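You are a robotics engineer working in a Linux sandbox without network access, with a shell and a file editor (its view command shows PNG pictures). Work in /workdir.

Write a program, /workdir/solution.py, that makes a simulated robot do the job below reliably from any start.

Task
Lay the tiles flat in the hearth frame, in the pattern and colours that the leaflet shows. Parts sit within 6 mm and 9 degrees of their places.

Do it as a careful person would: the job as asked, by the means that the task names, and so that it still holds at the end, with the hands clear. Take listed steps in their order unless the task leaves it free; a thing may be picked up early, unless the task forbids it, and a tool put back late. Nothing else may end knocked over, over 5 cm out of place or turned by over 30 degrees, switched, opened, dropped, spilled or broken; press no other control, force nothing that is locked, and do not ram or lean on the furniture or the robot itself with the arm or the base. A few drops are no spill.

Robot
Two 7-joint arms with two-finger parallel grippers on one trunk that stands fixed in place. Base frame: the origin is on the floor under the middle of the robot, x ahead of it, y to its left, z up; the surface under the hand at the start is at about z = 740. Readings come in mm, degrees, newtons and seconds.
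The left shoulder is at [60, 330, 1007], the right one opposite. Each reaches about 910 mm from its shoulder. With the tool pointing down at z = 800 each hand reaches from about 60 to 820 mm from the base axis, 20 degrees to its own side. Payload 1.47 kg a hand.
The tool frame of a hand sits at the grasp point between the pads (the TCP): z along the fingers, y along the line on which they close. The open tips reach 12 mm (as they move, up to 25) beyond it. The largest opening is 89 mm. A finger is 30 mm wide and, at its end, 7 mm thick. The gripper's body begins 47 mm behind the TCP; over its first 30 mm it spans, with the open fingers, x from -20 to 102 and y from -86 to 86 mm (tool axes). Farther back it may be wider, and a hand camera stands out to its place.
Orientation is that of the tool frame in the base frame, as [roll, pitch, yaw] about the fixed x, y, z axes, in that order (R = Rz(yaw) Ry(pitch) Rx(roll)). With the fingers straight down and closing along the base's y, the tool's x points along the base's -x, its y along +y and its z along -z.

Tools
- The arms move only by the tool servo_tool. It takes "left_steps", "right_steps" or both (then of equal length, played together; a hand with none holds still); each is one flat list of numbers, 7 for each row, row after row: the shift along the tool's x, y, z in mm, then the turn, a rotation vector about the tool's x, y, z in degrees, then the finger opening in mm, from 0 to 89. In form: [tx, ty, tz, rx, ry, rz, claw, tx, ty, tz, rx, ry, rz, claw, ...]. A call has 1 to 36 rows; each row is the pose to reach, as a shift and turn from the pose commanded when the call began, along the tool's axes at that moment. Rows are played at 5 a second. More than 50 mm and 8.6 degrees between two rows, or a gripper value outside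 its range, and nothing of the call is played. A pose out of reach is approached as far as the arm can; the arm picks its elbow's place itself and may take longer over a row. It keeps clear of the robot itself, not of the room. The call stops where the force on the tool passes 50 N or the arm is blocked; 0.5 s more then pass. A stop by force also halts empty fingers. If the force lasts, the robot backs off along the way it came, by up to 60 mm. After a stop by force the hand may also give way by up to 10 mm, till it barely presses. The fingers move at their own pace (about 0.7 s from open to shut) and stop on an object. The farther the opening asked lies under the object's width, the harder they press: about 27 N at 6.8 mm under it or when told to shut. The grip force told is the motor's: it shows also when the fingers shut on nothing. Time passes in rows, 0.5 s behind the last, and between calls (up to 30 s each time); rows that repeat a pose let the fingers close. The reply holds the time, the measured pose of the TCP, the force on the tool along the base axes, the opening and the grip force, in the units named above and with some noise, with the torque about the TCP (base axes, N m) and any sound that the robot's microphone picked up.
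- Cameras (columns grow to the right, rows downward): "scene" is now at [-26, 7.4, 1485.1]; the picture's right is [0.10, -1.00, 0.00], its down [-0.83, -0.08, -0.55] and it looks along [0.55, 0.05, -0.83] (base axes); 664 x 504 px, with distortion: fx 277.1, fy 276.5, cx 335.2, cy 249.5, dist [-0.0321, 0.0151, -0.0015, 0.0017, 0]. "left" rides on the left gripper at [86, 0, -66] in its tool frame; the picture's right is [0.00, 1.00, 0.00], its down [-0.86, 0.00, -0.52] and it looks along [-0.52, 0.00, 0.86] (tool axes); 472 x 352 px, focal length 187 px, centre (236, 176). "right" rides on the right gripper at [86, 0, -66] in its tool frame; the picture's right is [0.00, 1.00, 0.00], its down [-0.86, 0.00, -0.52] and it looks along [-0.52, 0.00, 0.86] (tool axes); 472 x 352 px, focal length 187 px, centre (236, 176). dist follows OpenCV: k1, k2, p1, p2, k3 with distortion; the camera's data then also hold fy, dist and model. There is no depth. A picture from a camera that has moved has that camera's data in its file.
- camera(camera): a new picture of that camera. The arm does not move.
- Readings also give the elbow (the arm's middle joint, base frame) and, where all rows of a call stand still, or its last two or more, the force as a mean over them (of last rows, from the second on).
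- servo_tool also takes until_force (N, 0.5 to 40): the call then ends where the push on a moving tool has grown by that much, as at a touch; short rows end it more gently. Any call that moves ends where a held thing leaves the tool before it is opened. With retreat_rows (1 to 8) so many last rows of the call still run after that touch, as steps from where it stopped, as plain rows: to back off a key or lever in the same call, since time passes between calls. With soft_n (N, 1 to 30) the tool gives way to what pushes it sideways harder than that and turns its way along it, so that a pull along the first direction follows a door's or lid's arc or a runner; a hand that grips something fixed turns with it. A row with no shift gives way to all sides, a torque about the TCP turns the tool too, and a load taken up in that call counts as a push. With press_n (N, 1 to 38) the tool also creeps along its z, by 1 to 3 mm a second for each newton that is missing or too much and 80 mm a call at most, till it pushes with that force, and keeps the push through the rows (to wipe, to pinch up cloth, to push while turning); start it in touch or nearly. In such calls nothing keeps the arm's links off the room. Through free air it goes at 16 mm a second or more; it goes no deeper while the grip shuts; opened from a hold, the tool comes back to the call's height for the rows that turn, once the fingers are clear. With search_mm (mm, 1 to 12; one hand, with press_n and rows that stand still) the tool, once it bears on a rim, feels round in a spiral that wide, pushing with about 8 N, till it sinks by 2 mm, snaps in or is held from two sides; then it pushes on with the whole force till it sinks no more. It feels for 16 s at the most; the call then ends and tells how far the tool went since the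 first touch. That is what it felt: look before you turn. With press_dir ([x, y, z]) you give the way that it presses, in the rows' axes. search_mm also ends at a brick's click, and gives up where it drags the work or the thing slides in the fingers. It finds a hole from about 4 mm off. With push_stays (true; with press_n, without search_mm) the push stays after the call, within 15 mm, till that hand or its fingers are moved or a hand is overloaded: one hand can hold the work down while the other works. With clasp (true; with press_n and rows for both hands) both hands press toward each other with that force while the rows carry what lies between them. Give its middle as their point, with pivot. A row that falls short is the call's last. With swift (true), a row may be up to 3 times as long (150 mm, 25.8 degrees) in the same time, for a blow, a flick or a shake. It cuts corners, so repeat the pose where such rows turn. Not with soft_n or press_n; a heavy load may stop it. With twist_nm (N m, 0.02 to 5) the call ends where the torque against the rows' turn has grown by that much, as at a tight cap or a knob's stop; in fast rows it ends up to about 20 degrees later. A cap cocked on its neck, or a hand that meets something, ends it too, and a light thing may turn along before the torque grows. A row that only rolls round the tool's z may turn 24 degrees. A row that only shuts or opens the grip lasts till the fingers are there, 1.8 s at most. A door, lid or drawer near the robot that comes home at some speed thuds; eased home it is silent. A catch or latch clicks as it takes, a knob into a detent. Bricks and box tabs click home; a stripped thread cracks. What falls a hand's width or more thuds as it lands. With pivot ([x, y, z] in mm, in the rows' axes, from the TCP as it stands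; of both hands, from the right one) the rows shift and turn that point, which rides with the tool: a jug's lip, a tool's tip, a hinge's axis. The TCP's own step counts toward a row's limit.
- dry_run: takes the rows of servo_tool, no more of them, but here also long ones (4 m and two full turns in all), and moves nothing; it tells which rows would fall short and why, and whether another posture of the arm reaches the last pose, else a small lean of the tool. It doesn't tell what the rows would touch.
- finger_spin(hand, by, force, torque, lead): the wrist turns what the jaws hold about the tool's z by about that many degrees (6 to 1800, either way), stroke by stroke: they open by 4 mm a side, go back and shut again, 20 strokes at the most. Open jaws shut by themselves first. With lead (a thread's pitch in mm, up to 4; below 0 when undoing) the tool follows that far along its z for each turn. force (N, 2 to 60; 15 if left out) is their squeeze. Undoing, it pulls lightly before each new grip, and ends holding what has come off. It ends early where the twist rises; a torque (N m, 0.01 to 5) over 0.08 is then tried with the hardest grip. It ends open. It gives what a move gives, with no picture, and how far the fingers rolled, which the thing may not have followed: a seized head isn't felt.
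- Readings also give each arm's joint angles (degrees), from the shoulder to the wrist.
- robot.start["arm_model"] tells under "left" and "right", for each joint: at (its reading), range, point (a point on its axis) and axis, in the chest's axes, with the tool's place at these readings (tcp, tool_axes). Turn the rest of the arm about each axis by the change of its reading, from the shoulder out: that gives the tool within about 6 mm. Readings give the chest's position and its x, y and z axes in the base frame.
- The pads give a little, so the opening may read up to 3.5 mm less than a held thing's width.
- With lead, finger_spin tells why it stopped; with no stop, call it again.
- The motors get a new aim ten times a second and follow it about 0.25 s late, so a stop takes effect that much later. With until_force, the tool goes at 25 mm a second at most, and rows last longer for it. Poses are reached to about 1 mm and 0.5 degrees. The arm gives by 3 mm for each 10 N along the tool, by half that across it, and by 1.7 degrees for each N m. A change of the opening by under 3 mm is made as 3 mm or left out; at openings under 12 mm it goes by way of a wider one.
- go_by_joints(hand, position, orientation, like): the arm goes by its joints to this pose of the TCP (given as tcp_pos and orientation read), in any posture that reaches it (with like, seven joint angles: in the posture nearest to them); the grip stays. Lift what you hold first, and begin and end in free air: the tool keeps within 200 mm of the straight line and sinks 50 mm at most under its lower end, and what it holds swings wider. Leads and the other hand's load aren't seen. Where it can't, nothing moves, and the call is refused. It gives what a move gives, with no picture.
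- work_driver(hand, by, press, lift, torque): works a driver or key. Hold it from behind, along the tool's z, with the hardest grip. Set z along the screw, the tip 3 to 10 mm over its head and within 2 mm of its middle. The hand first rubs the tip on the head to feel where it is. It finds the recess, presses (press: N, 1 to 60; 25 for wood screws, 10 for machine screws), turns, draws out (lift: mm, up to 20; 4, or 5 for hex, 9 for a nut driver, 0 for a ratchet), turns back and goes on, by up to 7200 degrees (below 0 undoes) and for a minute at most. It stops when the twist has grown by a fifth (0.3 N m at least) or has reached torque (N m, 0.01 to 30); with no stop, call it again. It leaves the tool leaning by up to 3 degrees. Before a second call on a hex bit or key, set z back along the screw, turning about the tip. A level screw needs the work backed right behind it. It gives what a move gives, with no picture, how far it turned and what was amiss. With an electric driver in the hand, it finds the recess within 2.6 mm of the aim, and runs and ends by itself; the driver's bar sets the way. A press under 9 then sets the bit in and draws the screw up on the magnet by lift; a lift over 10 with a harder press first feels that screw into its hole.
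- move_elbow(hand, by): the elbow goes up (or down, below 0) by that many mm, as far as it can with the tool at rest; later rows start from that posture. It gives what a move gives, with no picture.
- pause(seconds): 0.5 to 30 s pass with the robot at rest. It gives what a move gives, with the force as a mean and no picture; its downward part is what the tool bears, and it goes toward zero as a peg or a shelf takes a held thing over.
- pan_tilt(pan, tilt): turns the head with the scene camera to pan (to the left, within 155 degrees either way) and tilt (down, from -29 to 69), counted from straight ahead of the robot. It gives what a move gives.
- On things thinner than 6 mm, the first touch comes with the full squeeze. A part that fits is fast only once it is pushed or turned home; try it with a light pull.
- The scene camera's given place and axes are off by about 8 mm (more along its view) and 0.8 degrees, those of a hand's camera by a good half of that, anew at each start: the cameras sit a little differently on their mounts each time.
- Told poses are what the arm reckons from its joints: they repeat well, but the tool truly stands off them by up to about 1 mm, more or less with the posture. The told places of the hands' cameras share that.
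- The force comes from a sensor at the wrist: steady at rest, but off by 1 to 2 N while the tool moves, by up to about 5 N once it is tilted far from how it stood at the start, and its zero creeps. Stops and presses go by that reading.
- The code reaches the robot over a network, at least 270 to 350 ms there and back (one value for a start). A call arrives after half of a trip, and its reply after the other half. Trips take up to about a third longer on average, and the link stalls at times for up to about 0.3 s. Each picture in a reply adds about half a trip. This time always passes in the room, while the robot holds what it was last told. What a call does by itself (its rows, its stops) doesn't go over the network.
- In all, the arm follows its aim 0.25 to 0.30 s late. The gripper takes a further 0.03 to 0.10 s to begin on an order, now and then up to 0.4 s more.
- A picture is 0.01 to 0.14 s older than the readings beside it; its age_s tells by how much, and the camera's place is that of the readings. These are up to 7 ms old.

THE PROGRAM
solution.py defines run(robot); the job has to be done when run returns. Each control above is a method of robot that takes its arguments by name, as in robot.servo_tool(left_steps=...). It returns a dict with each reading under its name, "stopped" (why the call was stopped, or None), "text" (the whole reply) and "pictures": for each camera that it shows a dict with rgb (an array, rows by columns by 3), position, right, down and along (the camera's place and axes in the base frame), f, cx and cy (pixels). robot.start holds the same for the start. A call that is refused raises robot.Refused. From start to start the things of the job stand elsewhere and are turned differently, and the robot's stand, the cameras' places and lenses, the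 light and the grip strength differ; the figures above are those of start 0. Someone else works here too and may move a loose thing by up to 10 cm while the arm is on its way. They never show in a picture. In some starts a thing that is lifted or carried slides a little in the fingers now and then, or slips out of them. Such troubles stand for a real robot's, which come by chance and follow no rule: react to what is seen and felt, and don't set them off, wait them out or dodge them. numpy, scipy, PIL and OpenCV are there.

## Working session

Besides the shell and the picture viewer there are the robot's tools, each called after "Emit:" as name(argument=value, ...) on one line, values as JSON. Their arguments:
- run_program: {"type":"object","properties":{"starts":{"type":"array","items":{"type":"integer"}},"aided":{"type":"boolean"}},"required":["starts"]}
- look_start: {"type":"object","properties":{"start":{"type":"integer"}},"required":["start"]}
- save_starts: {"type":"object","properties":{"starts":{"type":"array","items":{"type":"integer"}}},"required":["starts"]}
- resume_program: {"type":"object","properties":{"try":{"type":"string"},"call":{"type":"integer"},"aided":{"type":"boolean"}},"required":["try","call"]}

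Start 0 reads:
time: 0.0
left_tcp_pos: [461.8, 27.4, 1021.9]
left_orientation: [180.0, 0.0, 179.9]
left_wrist_force: [0.0, 0.0, 0.0]
left_ft_torque: [0.0, 0.0, 0.0]
left_finger_gap: 88.8
left_gripper_force: 0.0
left_joint angles: [24.9, 4.9, 12.6, 102.2, -1.1, 73.0, -142.2]
left_elbow: [124.1, 287.9, 1294.9]
right_tcp_pos: [404.5, -348.7, 1031.3]
right_orientation: [180.0, 0.0, 179.9]
right_wrist_force: [0.0, 0.0, 0.0]
right_ft_torque: [0.0, 0.0, 0.0]
right_finger_gap: 88.8
right_gripper_force: 0.0
right_joint angles: [-61.4, -39.8, 43.8, 129.8, 26.6, 82.1, 151.1]
right_elbow: [16.0, -173.0, 1256.0]
chest position: [0.1, 0.1, 1006.9]
chest axes: [[1.0, -0.0004, 0.0], [0.0004, 1.0, 0.0], [0.0, 0.0, 1.0]]
head pan, tilt: [5.5, 56.4]
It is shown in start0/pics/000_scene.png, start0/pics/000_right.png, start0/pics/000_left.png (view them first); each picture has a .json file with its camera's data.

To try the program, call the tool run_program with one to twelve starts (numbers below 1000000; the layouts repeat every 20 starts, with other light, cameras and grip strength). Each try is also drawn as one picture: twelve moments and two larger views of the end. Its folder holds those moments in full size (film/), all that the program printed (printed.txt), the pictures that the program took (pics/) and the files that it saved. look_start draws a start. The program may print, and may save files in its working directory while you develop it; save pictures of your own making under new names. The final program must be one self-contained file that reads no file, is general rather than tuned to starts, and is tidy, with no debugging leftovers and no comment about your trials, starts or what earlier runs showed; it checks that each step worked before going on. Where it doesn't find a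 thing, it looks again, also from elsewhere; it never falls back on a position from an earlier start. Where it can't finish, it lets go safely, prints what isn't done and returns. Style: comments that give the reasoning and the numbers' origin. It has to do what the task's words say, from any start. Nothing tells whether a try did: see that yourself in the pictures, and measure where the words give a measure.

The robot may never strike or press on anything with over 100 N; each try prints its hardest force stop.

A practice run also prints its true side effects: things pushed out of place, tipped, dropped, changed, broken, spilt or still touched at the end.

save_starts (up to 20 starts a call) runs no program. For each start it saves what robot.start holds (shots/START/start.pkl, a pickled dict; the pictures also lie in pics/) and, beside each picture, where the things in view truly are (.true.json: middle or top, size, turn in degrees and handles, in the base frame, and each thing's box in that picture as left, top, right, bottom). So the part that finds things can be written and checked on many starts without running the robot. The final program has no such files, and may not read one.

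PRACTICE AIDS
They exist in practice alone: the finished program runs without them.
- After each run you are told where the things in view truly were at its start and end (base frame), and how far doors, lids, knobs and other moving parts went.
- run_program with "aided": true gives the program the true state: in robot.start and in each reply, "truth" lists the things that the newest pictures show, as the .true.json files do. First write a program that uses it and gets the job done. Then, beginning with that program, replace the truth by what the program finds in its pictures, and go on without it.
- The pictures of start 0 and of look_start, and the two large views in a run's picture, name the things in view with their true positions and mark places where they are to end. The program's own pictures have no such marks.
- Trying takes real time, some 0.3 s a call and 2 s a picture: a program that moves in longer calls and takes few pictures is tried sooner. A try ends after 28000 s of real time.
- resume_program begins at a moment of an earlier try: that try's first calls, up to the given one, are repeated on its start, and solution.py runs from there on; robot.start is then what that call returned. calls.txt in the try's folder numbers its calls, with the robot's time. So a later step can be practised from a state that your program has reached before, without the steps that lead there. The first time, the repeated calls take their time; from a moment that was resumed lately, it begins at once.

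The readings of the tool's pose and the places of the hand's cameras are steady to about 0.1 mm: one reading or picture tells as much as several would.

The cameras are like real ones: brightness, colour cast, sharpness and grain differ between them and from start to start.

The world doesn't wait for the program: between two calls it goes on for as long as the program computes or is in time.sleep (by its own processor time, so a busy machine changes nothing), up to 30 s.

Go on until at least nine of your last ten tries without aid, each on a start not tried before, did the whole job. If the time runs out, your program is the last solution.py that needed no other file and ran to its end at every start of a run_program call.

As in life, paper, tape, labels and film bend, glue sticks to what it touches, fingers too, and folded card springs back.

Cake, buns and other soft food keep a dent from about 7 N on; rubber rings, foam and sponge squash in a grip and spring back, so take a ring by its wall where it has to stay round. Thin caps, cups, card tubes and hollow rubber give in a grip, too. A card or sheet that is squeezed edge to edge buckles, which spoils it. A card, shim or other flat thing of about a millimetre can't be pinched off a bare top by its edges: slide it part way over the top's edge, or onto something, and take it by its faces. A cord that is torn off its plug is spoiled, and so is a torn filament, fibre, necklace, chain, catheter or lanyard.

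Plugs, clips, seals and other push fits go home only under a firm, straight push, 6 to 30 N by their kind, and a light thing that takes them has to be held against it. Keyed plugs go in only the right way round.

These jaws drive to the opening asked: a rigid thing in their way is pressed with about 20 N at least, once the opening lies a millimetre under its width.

```bash
cd /workdir; ls -laR . | head -60; nproc; free -g; python3 -c "import cv2, scipy, numpy; print(cv2.__version__, scipy.__version__, numpy.__version__)"
```

```text
.:
total 16
drwxr-xr-x  4 agent agent 4096 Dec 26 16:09 .
drwxr-xr-x 22 root  root  4096 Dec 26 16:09 ..
drwxr-xr-x  2 agent agent 4096 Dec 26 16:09 pics
drwxr-xr-x  3 agent agent 4096 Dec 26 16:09 start0

./pics:
total 8
drwxr-xr-x 2 agent agent 4096 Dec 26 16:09 .
drwxr-xr-x 4 agent agent 4096 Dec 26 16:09 ..

./start0:
total 12
drwxr-xr-x 3 agent agent 4096 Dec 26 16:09 .
drwxr-xr-x 4 agent agent 4096 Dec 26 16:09 ..
drwxr-xr-x 2 agent agent 4096 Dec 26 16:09 pics

./start0/pics:
total 924
drwxr-xr-x 2 agent agent   4096 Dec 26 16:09 .
drwxr-xr-x 3 agent agent   4096 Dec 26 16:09 ..
-rw-r--r-- 1 agent agent    190 Jan  1  1970 000_left.json
-rw-r--r-- 1 agent agent 238738 Jan  1  1970 000_left.png
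-rw-r--r-- 1 agent agent    193 Jan  1  1970 000_right.json
-rw-r--r-- 1 agent agent 252564 Jan  1  1970 000_right.png
-rw-r--r-- 1 agent agent    273 Jan  1  1970 000_scene.json
-rw-r--r-- 1 agent agent 426275 Jan  1  1970 000_scene.png
2
               total        used        free      shared  buff/cache   available
Mem:               3           0           3           0           0           3
Swap:              0           0           0
4.12.0 1.16.1 2.3.5
```

View /workdir/start0/pics/000_scene.png

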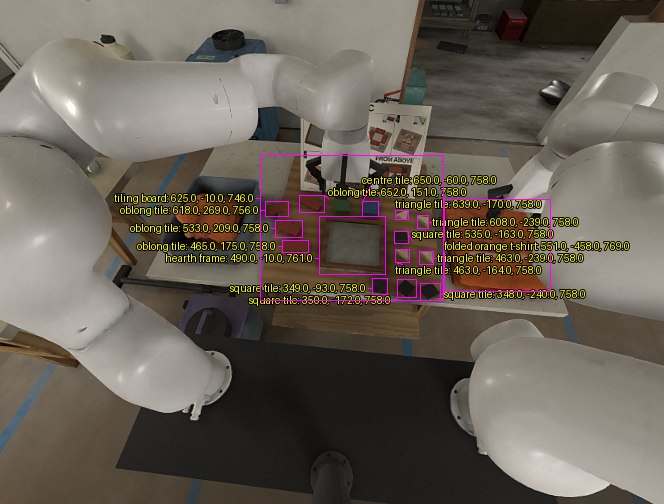

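View /workdir/start0/pics/000_left.png

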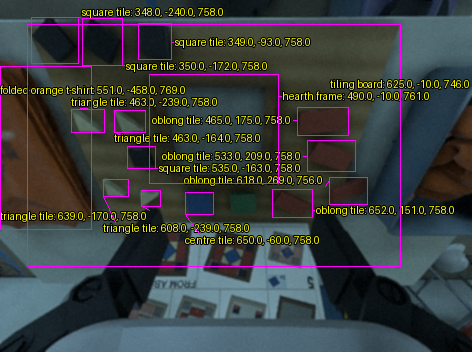

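View /workdir/start0/pics/000_right.png

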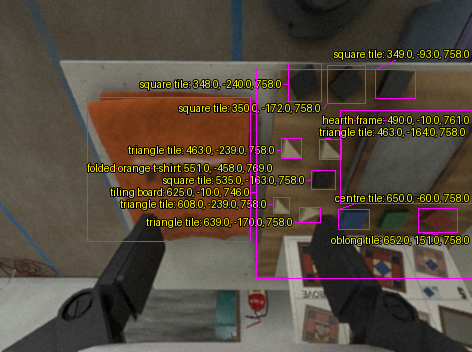

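Emit:
save_starts(starts=[0,1,2,3,4,5,6,7,8,9,10,11,12,13,14,15,16,17,18,19])

```text
shots/0: start.pkl, pics/000_scene.true.json, pics/000_right.true.json, pics/000_left.true.json
shots/1: start.pkl, pics/000_scene.true.json, pics/000_right.true.json, pics/000_left.true.json
shots/2: start.pkl, pics/000_scene.true.json, pics/000_right.true.json, pics/000_left.true.json
shots/3: start.pkl, pics/000_scene.true.json, pics/000_right.true.json, pics/000_left.true.json
shots/4: start.pkl, pics/000_scene.true.json, pics/000_right.true.json, pics/000_left.true.json
shots/5: start.pkl, pics/000_scene.true.json, pics/000_right.true.json, pics/000_left.true.json
shots/6: start.pkl, pics/000_scene.true.json, pics/000_right.true.json, pics/000_left.true.json
shots/7: start.pkl, pics/000_scene.true.json, pics/000_right.true.json, pics/000_left.true.json
shots/8: start.pkl, pics/000_scene.true.json, pics/000_right.true.json, pics/000_left.true.json
shots/9: start.pkl, pics/000_scene.true.json, pics/000_right.true.json, pics/000_left.true.json
shots/10: start.pkl, pics/000_scene.true.json, pics/000_right.true.json, pics/000_left.true.json
shots/11: start.pkl, pics/000_scene.true.json, pics/000_right.true.json, pics/000_left.true.json
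shots/12: start.pkl, pics/000_scene.true.json, pics/000_right.true.json, pics/000_left.true.json
shots/13: start.pkl, pics/000_scene.true.json, pics/000_right.true.json, pics/000_left.true.json
shots/14: start.pkl, pics/000_scene.true.json, pics/000_right.true.json, pics/000_left.true.json
shots/15: start.pkl, pics/000_scene.true.json, pics/000_right.true.json, pics/000_left.true.json
shots/16: start.pkl, pics/000_scene.true.json, pics/000_right.true.json, pics/000_left.true.json
shots/17: start.pkl, pics/000_scene.true.json, pics/000_right.true.json, pics/000_left.true.json
shots/18: start.pkl, pics/000_scene.true.json, pics/000_right.true.json, pics/000_left.true.json
shots/19: start.pkl, pics/000_scene.true.json, pics/000_right.true.json, pics/000_left.true.json
```

```bash
cd /workdir; cat start0/pics/*.json; ls -R shots | head -30
```

```text
{"position": [375.7, 28.8, 1088.3], "right": [0.0018, 1.0, 0.0007], "down": [0.855, -0.002, 0.5186], "along": [0.5186, -0.0003, -0.855], "f": 186.6, "cx": 236.0, "cy": 176.0, "age_s": 0.042}{"position": [319.0, -348.2, 1097.3], "right": [0.0023, 1.0, 0.0002], "down": [0.8553, -0.002, 0.5181], "along": [0.5181, -0.001, -0.8553], "f": 186.6, "cx": 236.0, "cy": 176.0, "age_s": 0.032}{"position": [-26.0, 7.4, 1485.1], "right": [0.0954, -0.9954, 0.0], "down": [-0.8295, -0.0795, -0.5528], "along": [0.5503, 0.0528, -0.8333], "f": 277.1, "cx": 335.2, "cy": 249.5, "fy": 276.5, "dist": [-0.0321, 0.0151, -0.0015, 0.0017, 0], "model": "radial", "age_s": 0.053}shots:
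0
1
10
11
12
13
14
15
16
17
18
19
2
3
4
5
6
7
8
9

shots/0:
pics
start.pkl

shots/0/pics:
000_left.json
000_left.png
000_left.true.json
```

```bash
cd /workdir; cat shots/0/pics/000_scene.true.json; echo; python3 -c "
import pickle
d=pickle.load(open('shots/0/start.pkl','rb'))
for k,v in d.items():
    if k=='pictures':
        for c,p in v.items(): print(c,{a:(b if a!='rgb' else b.shape) for a,b in p.items()})
    else: print(k,v)
"
```

```text
{"time_s": 0.0, "things": [{"name": "square tile", "centre": [349.0, -93.0, 758.0], "size": [39.0, 39.0, 13.0], "yaw": -5.0, "tilt": 0, "foot_top_z": [752.0, 765.0], "box": [372, 278, 387, 294]}, {"name": "oblong tile", "centre": [533.0, 209.0, 758.0], "size": [80.0, 39.0, 13.0], "yaw": -110.0, "tilt": 0, "foot_top_z": [752.0, 765.0], "box": [275, 220, 302, 237]}, {"name": "triangle tile", "centre": [463.0, -164.0, 758.0], "size": [38.0, 38.0, 13.0], "yaw": -85.0, "tilt": 0, "foot_top_z": [752.0, 765.0], "box": [395, 249, 409, 262]}, {"name": "square tile", "centre": [348.0, -240.0, 758.0], "size": [39.0, 39.0, 13.0], "yaw": 121.0, "tilt": 0, "foot_top_z": [752.0, 765.0], "box": [420, 283, 440, 300]}, {"name": "oblong tile", "centre": [465.0, 175.0, 758.0], "size": [80.0, 39.0, 13.0], "yaw": -85.0, "tilt": 0, "foot_top_z": [752.0, 765.0], "box": [282, 240, 308, 252]}, {"name": "triangle tile", "centre": [463.0, -239.0, 758.0], "size": [38.0, 38.0, 13.0], "yaw": -92.0, "tilt": 0, "foot_top_z": [752.0, 765.0], "box": [419, 251, 433, 264]}, {"name": "square tile", "centre": [535.0, -163.0, 758.0], "size": [39.0, 39.0, 13.0], "yaw": -85.0, "tilt": 0, "foot_top_z": [752.0, 765.0], "box": [394, 231, 408, 243]}, {"name": "oblong tile", "centre": [618.0, 269.0, 756.0], "size": [80.0, 39.0, 13.0], "yaw": -80.0, "tilt": 14, "foot_top_z":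 [740.0, 773.0], "box": [265, 201, 288, 216]}, {"name": "triangle tile", "centre": [639.0, -170.0, 758.0], "size": [38.0, 38.0, 13.0], "yaw": 171.0, "tilt": 0, "foot_top_z": [752.0, 765.0], "box": [395, 210, 408, 219]}, {"name": "square tile", "centre": [350.0, -172.0, 758.0], "size": [39.0, 39.0, 13.0], "yaw": -129.0, "tilt": 0, "foot_top_z": [752.0, 765.0], "box": [397, 279, 416, 297]}, {"name": "oblong tile", "centre": [652.0, 151.0, 758.0], "size": [80.0, 39.0, 13.0], "yaw": 61.0, "tilt": 0, "foot_top_z": [752.0, 765.0], "box": [299, 195, 324, 212]}, {"name": "triangle tile", "centre": [608.0, -239.0, 758.0], "size": [38.0, 38.0, 13.0], "yaw": -94.0, "tilt": 0, "foot_top_z": [752.0, 765.0], "box": [417, 215, 428, 228]}, {"name": "centre tile", "centre": [650.0, -60.0, 758.0], "size": [56.0, 56.0, 13.0], "yaw": -90.0, "tilt": 0, "foot_top_z": [752.0, 765.0], "box": [362, 201, 378, 216]}, {"name": "hearth frame", "centre": [490.0, -10.0, 761.0], "size": [196.0, 196.0, 19.0], "yaw": -90.0, "tilt": 0, "foot_top_z": [752.0, 771.0], "box": [319, 216, 385, 274]}, {"name": "folded orange t-shirt", "centre": [551.0, -458.0, 769.0], "size": [286.0, 372.0, 20.0], "yaw": -89.0, "tilt": 0, "foot_top_z": [760.0, 779.0], "box": [444, 199, 550, 291]}, {"name": "tiling board", "centre": [625.0, -10.0, 746.0], "size": [540.0, 590.0, 12.0], "yaw": -90.0, "tilt": 0, "foot_top_z": [740.0, 752.0], "box": [260, 155, 443, 300]}]}
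stopped None
text time: 0.0
left_tcp_pos: [461.8, 27.4, 1021.9]
left_orientation: [180.0, 0.0, 179.9]
left_wrist_force: [0.0, 0.0, 0.0]
left_ft_torque: [0.0, 0.0, 0.0]
left_finger_gap: 88.8
left_gripper_force: 0.0
left_joint angles: [24.9, 4.9, 12.6, 102.2, -1.1, 73.0, -142.2]
left_elbow: [124.1, 287.9, 1294.9]
right_tcp_pos: [404.5, -348.7, 1031.3]
right_orientation: [180.0, 0.0, 179.9]
right_wrist_force: [0.0, 0.0, 0.0]
right_ft_torque: [0.0, 0.0, 0.0]
right_finger_gap: 88.8
right_gripper_force: 0.0
right_joint angles: [-61.4, -39.8, 43.8, 129.8, 26.6, 82.1, 151.1]
right_elbow: [16.0, -173.0, 1256.0]
chest position: [0.1, 0.1, 1006.9]
chest axes: [[1.0, -0.0004, 0.0], [0.0004, 1.0, 0.0], [0.0, 0.0, 1.0]]
head pan, tilt: [5.5, 56.4]
time 0.0
left_tcp_pos [461.8, 27.4, 1021.9]
left_orientation [180.0, 0.0, 179.9]
left_wrist_force [0.0, 0.0, 0.0]
left_ft_torque [0.0, 0.0, 0.0]
left_finger_gap 88.8
left_gripper_force 0.0
left_joint angles [24.9, 4.9, 12.6, 102.2, -1.1, 73.0, -142.2]
left_elbow [124.1, 287.9, 1294.9]
right_tcp_pos [404.5, -348.7, 1031.3]
right_orientation [180.0, 0.0, 179.9]
right_wrist_force [0.0, 0.0, 0.0]
right_ft_torque [0.0, 0.0, 0.0]
right_finger_gap 88.8
right_gripper_force 0.0
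right_joint angles [-61.4, -39.8, 43.8, 129.8, 26.6, 82.1, 151.1]
right_elbow [16.0, -173.0, 1256.0]
chest position [0.1, 0.1, 1006.9]
chest axes [[1.0, -0.0004, 0.0], [0.0004, 1.0, 0.0], [0.0, 0.0, 1.0]]
head pan, tilt [5.5, 56.4]
scene {'position': array([ -26. ,    7.4, 1485.1]), 'right': array([ 0.0954, -0.9954,  0.    ]), 'down': array([-0.8295, -0.0795, -0.5528]), 'along': array([ 0.5503,  0.0528, -0.8333]), 'f': 277.1, 'cx': 335.2, 'cy': 249.5, 'fy': 276.5, 'dist': array([-0.0321,  0.0151, -0.0015,  0.0017,  0.    ]), 'model': 'radial', 'age_s': 0.053, 'rgb': (504, 664, 3)}
right {'position': array([ 319. , -348.2, 1097.3]), 'right': array([2.3e-03, 1.0e+00, 2.0e-04]), 'down': array([ 0.8553, -0.002 ,  0.5181]), 'along': array([ 0.5181, -0.001 , -0.8553]), 'f': 186.6, 'cx': 236.0, 'cy': 176.0, 'age_s': 0.032, 'rgb': (352, 472, 3)}
left {'position': array([ 375.7,   28.8, 1088.3]), 'right': array([1.8e-03, 1.0e+00, 7.0e-04]), 'down': array([ 0.855 , -0.002 ,  0.5186]), 'along': array([ 5.186e-01, -3.000e-04, -8.550e-01]), 'f': 186.6, 'cx': 236.0, 'cy': 176.0, 'age_s': 0.042, 'rgb': (352, 472, 3)}
arm_model {'left': {'at': [24.91, 4.89, 12.61, 102.2, -1.14, 73.03, -142.23], 'range': [[-175.0, 175.0], [-116.0, 118.0], [-175.0, 175.0], [-3.0, 181.0], [-175.0, 175.0], [-95.0, 178.0], [-175.0, 175.0]], 'point': [[60.0, 330.0, 0.0], [60.0, 330.0, 0.0], [82.7, 319.5, 291.9], [124.1, 287.6, 287.6], [401.8, 74.2, 261.7], [401.8, 74.2, 261.7], [461.9, 27.6, 164.7]], 'axis': [[0.0, 0.0, -1.0], [0.4212, 0.907, 0.0], [-0.0773, 0.0359, -0.9964], [0.6082, 0.7935, -0.0186], [-0.7558, 0.5862, 0.2918], [0.6129, 0.7901, 0.0004], [-0.0002, -0.0003, 1.0]], 'slides': [False, False, False, False, False, False, False], 'tcp': [461.9, 27.6, 14.9], 'tool_axes': [[-1.0, 0.0005, -0.0002], [0.0005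, 1.0, 0.0003], [0.0002, 0.0003, -1.0]]}, 'right': {'at': [-61.41, -39.81, 43.83, 129.79, 26.58, 82.14, 151.13], 'range': [[-175.0, 175.0], [-116.0, 118.0], [-175.0, 175.0], [-3.0, 181.0], [-175.0, 175.0], [-95.0, 178.0], [-175.0, 175.0]], 'point': [[60.0, -330.0, 0.0], [60.0, -330.0, 0.0], [-29.8, -165.3, 225.1], [16.1, -173.4, 249.3], [338.1, -311.7, 271.2], [338.1, -311.7, 271.2], [404.6, -348.5, 174.2]], 'axis': [[0.0, 0.0, 1.0], [0.8781, 0.4785, 0.0], [-0.3064, 0.5622, 0.7681], [0.3789, 0.8123, -0.4434], [0.8671, -0.479, -0.1366], [0.4836, 0.8753, -0.0001], [0.0001, -0.0002, -1.0]], 'slides': [False, False, False, False, False, False, False], 'tcp': [404.7, -348.5, 24.4], 'tool_axes': [[-1.0, 0.0009, -0.0001], [0.0009, 1.0, -0.0002], [0.0001, -0.0002, -1.0]]}}
```

```bash
cd /workdir; mkdir -p v; python3 -c "
from PIL import Image
im=Image.open('shots/0/pics/000_scene.png').crop((220,80,500,330)).resize((1120,1000),Image.LANCZOS); im.save('v/a.png')
im=Image.open('shots/0/pics/000_left.png').resize((472*3,352*3),Image.LANCZOS); im.save('v/b.png')
"
```

```text
(no output)
```

View /workdir/v/a.png

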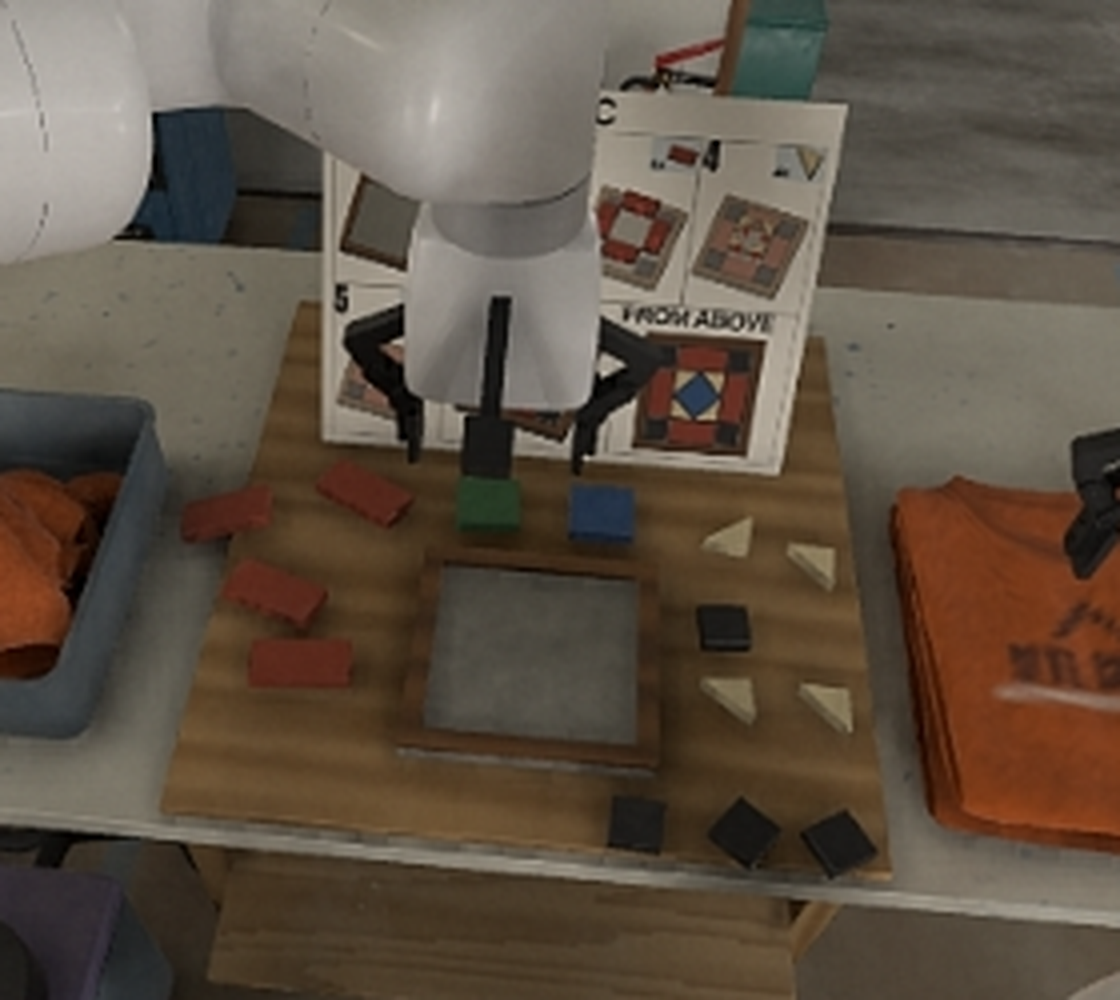

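View /workdir/v/b.png

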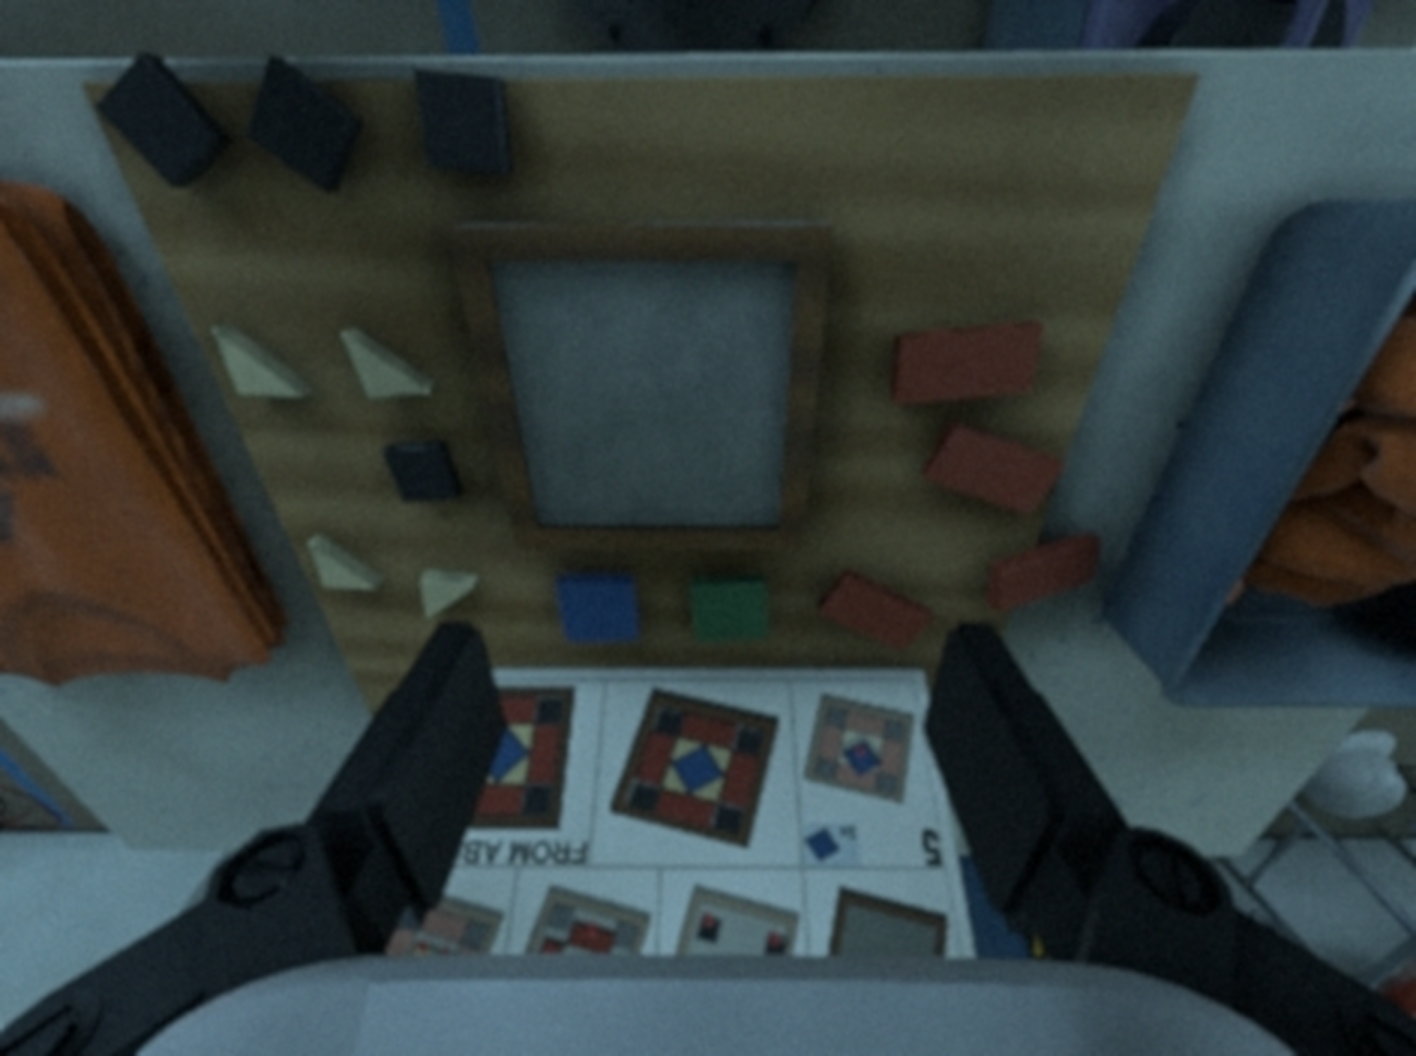

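```bash
cd /workdir; python3 -c "
from PIL import Image
for k in range(4):
    W=Image.new('RGB',(1500,1100))
    for j in range(5):
        s=k*5+j
        im=Image.open(f'shots/{s}/pics/000_scene.png'); print(s,im.size)
        im=im.crop((200,70,480,350)).resize((500,550),Image.LANCZOS)
        W.paste(im,((j%3)*500,(j//3)*550))
    W.save(f'v/m{k}.png')
"
python3 -c "
import json
for s in range(20):
    T={}
    for c in ['scene','left','right']:
        for t in json.load(open(f'/workdir/shots/{s}/pics/000_{c}.true.json'))['things']:
            T[(t['name'],tuple(t['centre']))]=t
    print('---',s)
    for k in sorted(T):
        t=T[k]; print('  ',t['name'],t['centre'],t['size'],t['yaw'],t['tilt'],{a:b for a,b in t.items() if a not in ('name','centre','size','yaw','tilt','box','foot_top_z')})
" > v/all.txt; head -120 v/all.txt
```

```text
0 (664, 504)
1 (664, 504)
2 (664, 504)
3 (664, 504)
4 (664, 504)
5 (664, 504)
6 (664, 504)
7 (664, 504)
8 (664, 504)
9 (664, 504)
10 (664, 504)
11 (664, 504)
12 (664, 504)
13 (664, 504)
14 (664, 504)
15 (664, 504)
16 (664, 504)
17 (664, 504)
18 (664, 504)
19 (664, 504)
--- 0
   centre tile [650.0, -60.0, 758.0] [56.0, 56.0, 13.0] -90.0 0 {}
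   folded orange t-shirt [551.0, -458.0, 769.0] [286.0, 372.0, 20.0] -89.0 0 {}
   hearth frame [490.0, -10.0, 761.0] [196.0, 196.0, 19.0] -90.0 0 {}
   oblong tile [465.0, 175.0, 758.0] [80.0, 39.0, 13.0] -85.0 0 {}
   oblong tile [533.0, 209.0, 758.0] [80.0, 39.0, 13.0] -110.0 0 {}
   oblong tile [618.0, 269.0, 756.0] [80.0, 39.0, 13.0] -80.0 14 {}
   oblong tile [652.0, 151.0, 758.0] [80.0, 39.0, 13.0] 61.0 0 {}
   square tile [348.0, -240.0, 758.0] [39.0, 39.0, 13.0] 121.0 0 {}
   square tile [349.0, -93.0, 758.0] [39.0, 39.0, 13.0] -5.0 0 {}
   square tile [350.0, -172.0, 758.0] [39.0, 39.0, 13.0] -129.0 0 {}
   square tile [535.0, -163.0, 758.0] [39.0, 39.0, 13.0] -85.0 0 {}
   tiling board [625.0, -10.0, 746.0] [540.0, 590.0, 12.0] -90.0 0 {}
   triangle tile [463.0, -239.0, 758.0] [38.0, 38.0, 13.0] -92.0 0 {}
   triangle tile [463.0, -164.0, 758.0] [38.0, 38.0, 13.0] -85.0 0 {}
   triangle tile [608.0, -239.0, 758.0] [38.0, 38.0, 13.0] -94.0 0 {}
   triangle tile [639.0, -170.0, 758.0] [38.0, 38.0, 13.0] 171.0 0 {}
--- 1
   centre tile [600.0, -45.0, 758.0] [56.0, 56.0, 13.0] -142.0 0 {}
   folded orange t-shirt [501.0, -357.0, 769.0] [286.0, 372.0, 20.0] -89.0 0 {}
   hearth frame [440.0, 90.0, 761.0] [196.0, 196.0, 19.0] -90.0 0 {}
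   oblong tile [322.0, 291.0, 758.0] [80.0, 39.0, 13.0] 119.0 0 {}
   oblong tile [396.0, 245.0, 758.0] [80.0, 39.0, 13.0] -85.0 0 {}
   oblong tile [444.0, 351.0, 758.0] [80.0, 39.0, 13.0] -95.0 0 {}
   oblong tile [546.0, 366.0, 757.0] [80.0, 39.0, 13.0] 41.0 16 {}
   spare tile [600.0, 140.0, 758.0] [56.0, 56.0, 13.0] -86.0 0 {}
   square tile [300.0, -37.0, 758.0] [39.0, 39.0, 13.0] -74.0 0 {}
   square tile [340.0, -138.0, 758.0] [39.0, 39.0, 13.0] -94.0 0 {}
   square tile [401.0, -133.0, 758.0] [39.0, 39.0, 13.0] -25.0 0 {}
   square tile [581.0, 242.0, 758.0] [39.0, 39.0, 13.0] -44.0 0 {}
   triangle tile [293.0, 89.0, 758.0] [38.0, 38.0, 13.0] -39.0 0 {}
   triangle tile [413.0, -64.0, 758.0] [38.0, 38.0, 13.0] -85.0 0 {}
   triangle tile [541.0, -122.0, 758.0] [38.0, 38.0, 13.0] 151.0 0 {}
   triangle tile [589.0, 33.0, 758.0] [38.0, 38.0, 13.0] 111.0 0 {}
--- 2
   centre tile [557.0, 107.0, 758.0] [56.0, 56.0, 13.0] -69.0 0 {}
   hearth frame [390.0, 140.0, 761.0] [196.0, 196.0, 19.0] -90.0 0 {}
   oblong tile [276.0, 309.0, 758.0] [80.0, 39.0, 13.0] 72.0 0 {}
   oblong tile [458.0, 314.0, 758.0] [80.0, 39.0, 13.0] 97.0 0 {}
   oblong tile [536.0, 420.0, 756.0] [80.0, 39.0, 13.0] 46.0 14 {}
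   oblong tile [562.0, 333.0, 758.0] [80.0, 39.0, 13.0] 167.0 0 {}
   spare tile [550.0, 190.0, 758.0] [56.0, 56.0, 13.0] -86.0 0 {}
   square tile [267.0, -71.0, 758.0] [39.0, 39.0, 13.0] -16.0 0 {}
   square tile [283.0, -7.0, 758.0] [39.0, 39.0, 13.0] -96.0 0 {}
   square tile [435.0, -88.0, 758.0] [39.0, 39.0, 13.0] -92.0 0 {}
   square tile [435.0, -13.0, 758.0] [39.0, 39.0, 13.0] -85.0 0 {}
   tiling board [525.0, 140.0, 746.0] [540.0, 590.0, 12.0] -90.0 0 {}
   triangle tile [237.0, 56.0, 758.0] [38.0, 38.0, 13.0] -9.0 0 {}
   triangle tile [363.0, -14.0, 758.0] [38.0, 38.0, 13.0] -85.0 0 {}
   triangle tile [508.0, -89.0, 758.0] [38.0, 38.0, 13.0] -94.0 0 {}
   triangle tile [571.0, 7.0, 758.0] [38.0, 38.0, 13.0] 92.0 0 {}
--- 3
   centre tile [671.0, 102.0, 758.0] [56.0, 56.0, 13.0] 2.0 0 {}
   folded orange t-shirt [551.0, -308.0, 769.0] [286.0, 372.0, 20.0] -89.0 0 {}
   folded orange t-shirt [557.0, -303.0, 749.0] [286.0, 372.0, 20.0] -91.0 0 {}
   hearth frame [490.0, 140.0, 761.0] [196.0, 196.0, 19.0] -90.0 0 {}
   oblong tile [384.0, 302.0, 758.0] [80.0, 39.0, 13.0] -94.0 0 {}
   oblong tile [385.0, 396.0, 758.0] [80.0, 39.0, 13.0] -89.0 0 {}
   oblong tile [586.0, 275.0, 758.0] [80.0, 39.0, 13.0] 6.0 0 {}
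   oblong tile [634.0, 379.0, 758.0] [80.0, 39.0, 13.0] -85.0 0 {}
   square tile [345.0, 73.0, 758.0] [39.0, 39.0, 13.0] 169.0 0 {}
   square tile [376.0, -19.0, 758.0] [39.0, 39.0, 13.0] -29.0 0 {}
   square tile [535.0, -88.0, 758.0] [39.0, 39.0, 13.0] -92.0 0 {}
   square tile [539.0, -22.0, 758.0] [39.0, 39.0, 13.0] -168.0 0 {}
   triangle tile [463.0, -89.0, 758.0] [38.0, 38.0, 13.0] -92.0 0 {}
   triangle tile [463.0, -14.0, 758.0] [38.0, 38.0, 13.0] -85.0 0 {}
   triangle tile [608.0, -89.0, 758.0] [38.0, 38.0, 13.0] -94.0 0 {}
   triangle tile [681.0, -11.0, 758.0] [38.0, 38.0, 13.0] -171.0 0 {}
--- 4
   centre tile [699.0, 75.0, 758.0] [56.0, 56.0, 13.0] -55.0 0 {}
   hearth frame [540.0, 140.0, 761.0] [196.0, 196.0, 19.0] -90.0 0 {}
   oblong tile [453.0, 381.0, 758.0] [80.0, 39.0, 13.0] -160.0 0 {}
   oblong tile [572.0, 319.0, 758.0] [80.0, 39.0, 13.0] 81.0 0 {}
   oblong tile [672.0, 357.0, 758.0] [80.0, 39.0, 13.0] 40.0 0 {}
   oblong tile [695.0, 267.0, 758.0] [80.0, 39.0, 13.0] 14.0 0 {}
   spare tile [700.0, 190.0, 758.0] [56.0, 56.0, 13.0] -86.0 0 {}
   square tile [397.0, -88.0, 758.0] [39.0, 39.0, 13.0] -155.0 0 {}
   square tile [445.0, 298.0, 758.0] [39.0, 39.0, 13.0] 71.0 0 {}
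   square tile [585.0, -88.0, 758.0] [39.0, 39.0, 13.0] -92.0 0 {}
   square tile [585.0, -13.0, 758.0] [39.0, 39.0, 13.0] -85.0 0 {}
   tiling board [675.0, 140.0, 746.0] [540.0, 590.0, 12.0] -90.0 0 {}
   triangle tile [513.0, -89.0, 758.0] [38.0, 38.0, 13.0] -92.0 0 {}
   triangle tile [513.0, -14.0, 758.0] [38.0, 38.0, 13.0] -85.0 0 {}
   triangle tile [658.0, -14.0, 758.0] [38.0, 38.0, 13.0] -87.0 0 {}
   triangle tile [698.0, -72.0, 758.0] [38.0, 38.0, 13.0] -153.0 0 {}
--- 5
   centre tile [650.0, -60.0, 758.0] [56.0, 56.0, 13.0] -90.0 0 {}
   hearth frame [490.0, -10.0, 761.0] [196.0, 196.0, 19.0] -90.0 0 {}
   oblong tile [365.0, 243.0, 758.0] [80.0, 39.0, 13.0] -110.0 0 {}
   oblong tile [510.0, 274.0, 755.0] [80.0, 39.0, 13.0] 103.0 12 {}
   oblong tile [639.0, 251.0, 758.0] [80.0, 39.0, 13.0] -15.0 0 {}
   oblong tile [641.0, 160.0, 758.0] [80.0, 39.0, 13.0] 82.0 0 {}
   spare tile [650.0, 40.0, 758.0] [56.0, 56.0, 13.0] -86.0 0 {}
   square tile [391.0, -219.0, 758.0] [39.0, 39.0, 13.0] -9.0 0 {}
   square tile [501.0, 125.0, 758.0] [39.0, 39.0, 13.0] 84.0 0 {}
   square tile [535.0, -238.0, 758.0] [39.0, 39.0, 13.0] -92.0 0 {}
   square tile [535.0, -163.0, 758.0] [39.0, 39.0, 13.0] -85.0 0 {}
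   tiling board [625.0, -10.0, 746.0] [540.0, 590.0, 12.0] -90.0 0 {}
   triangle tile [463.0, -239.0, 758.0] [38.0, 38.0, 13.0] -92.0 0 {}
   triangle tile [463.0, -164.0, 758.0] [38.0, 38.0, 13.0] -85.0 0 {}
   triangle tile [633.0, -136.0, 758.0] [38.0, 38.0, 13.0] -8.0 0 {}
   triangle tile [635.0, -212.0, 758.0] [38.0, 38.0, 13.0] -138.0 0 {}
--- 6
   centre tile [550.0, 90.0, 758.0] [56.0, 56.0, 13.0] -90.0 0 {}
   folded orange t-shirt [451.0, -307.0, 769.0] [286.0, 372.0, 20.0] -89.0 0 {}
   hearth frame [390.0, 140.0, 761.0] [196.0, 196.0, 19.0] -90.0 0 {}
   oblong tile [278.0, 351.0, 758.0] [80.0, 39.0, 13.0] -88.0 0 {}
   oblong tile [365.0, 325.0, 758.0] [80.0, 39.0, 13.0] -85.0 0 {}
   oblong tile [440.0, 325.0, 758.0] [80.0, 39.0, 13.0] -92.0 0 {}
   oblong tile [538.0, 366.0, 758.0] [80.0, 39.0, 13.0] -85.0 0 {}
   spare tile [550.0, 190.0, 758.0] [56.0, 56.0, 13.0] -86.0 0 {}
   square tile [248.0, -95.0, 758.0] [39.0, 39.0, 13.0] 23.0 0 {}
   square tile [266.0, -24.0, 758.0] [39.0, 39.0, 13.0] 79.0 0 {}
   square tile [329.0, 0.0, 758.0] [39.0, 39.0, 13.0] -101.0 0 {}
   square tile [435.0, -13.0, 758.0] [39.0, 39.0, 13.0] -85.0 0 {}
   triangle tile [251.0, 141.0, 758.0] [38.0, 38.0, 13.0] 80.0 0 {}
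   triangle tile [331.0, -83.0, 758.0] [38.0, 38.0, 13.0] 72.0 0 {}
   triangle tile [508.0, -89.0, 758.0] [38.0, 38.0, 13.0] -94.0 0 {}
   triangle tile [559.0, 8.0, 758.0] [38.0, 38.0, 13.0] -134.0 0 {}
--- 7
```

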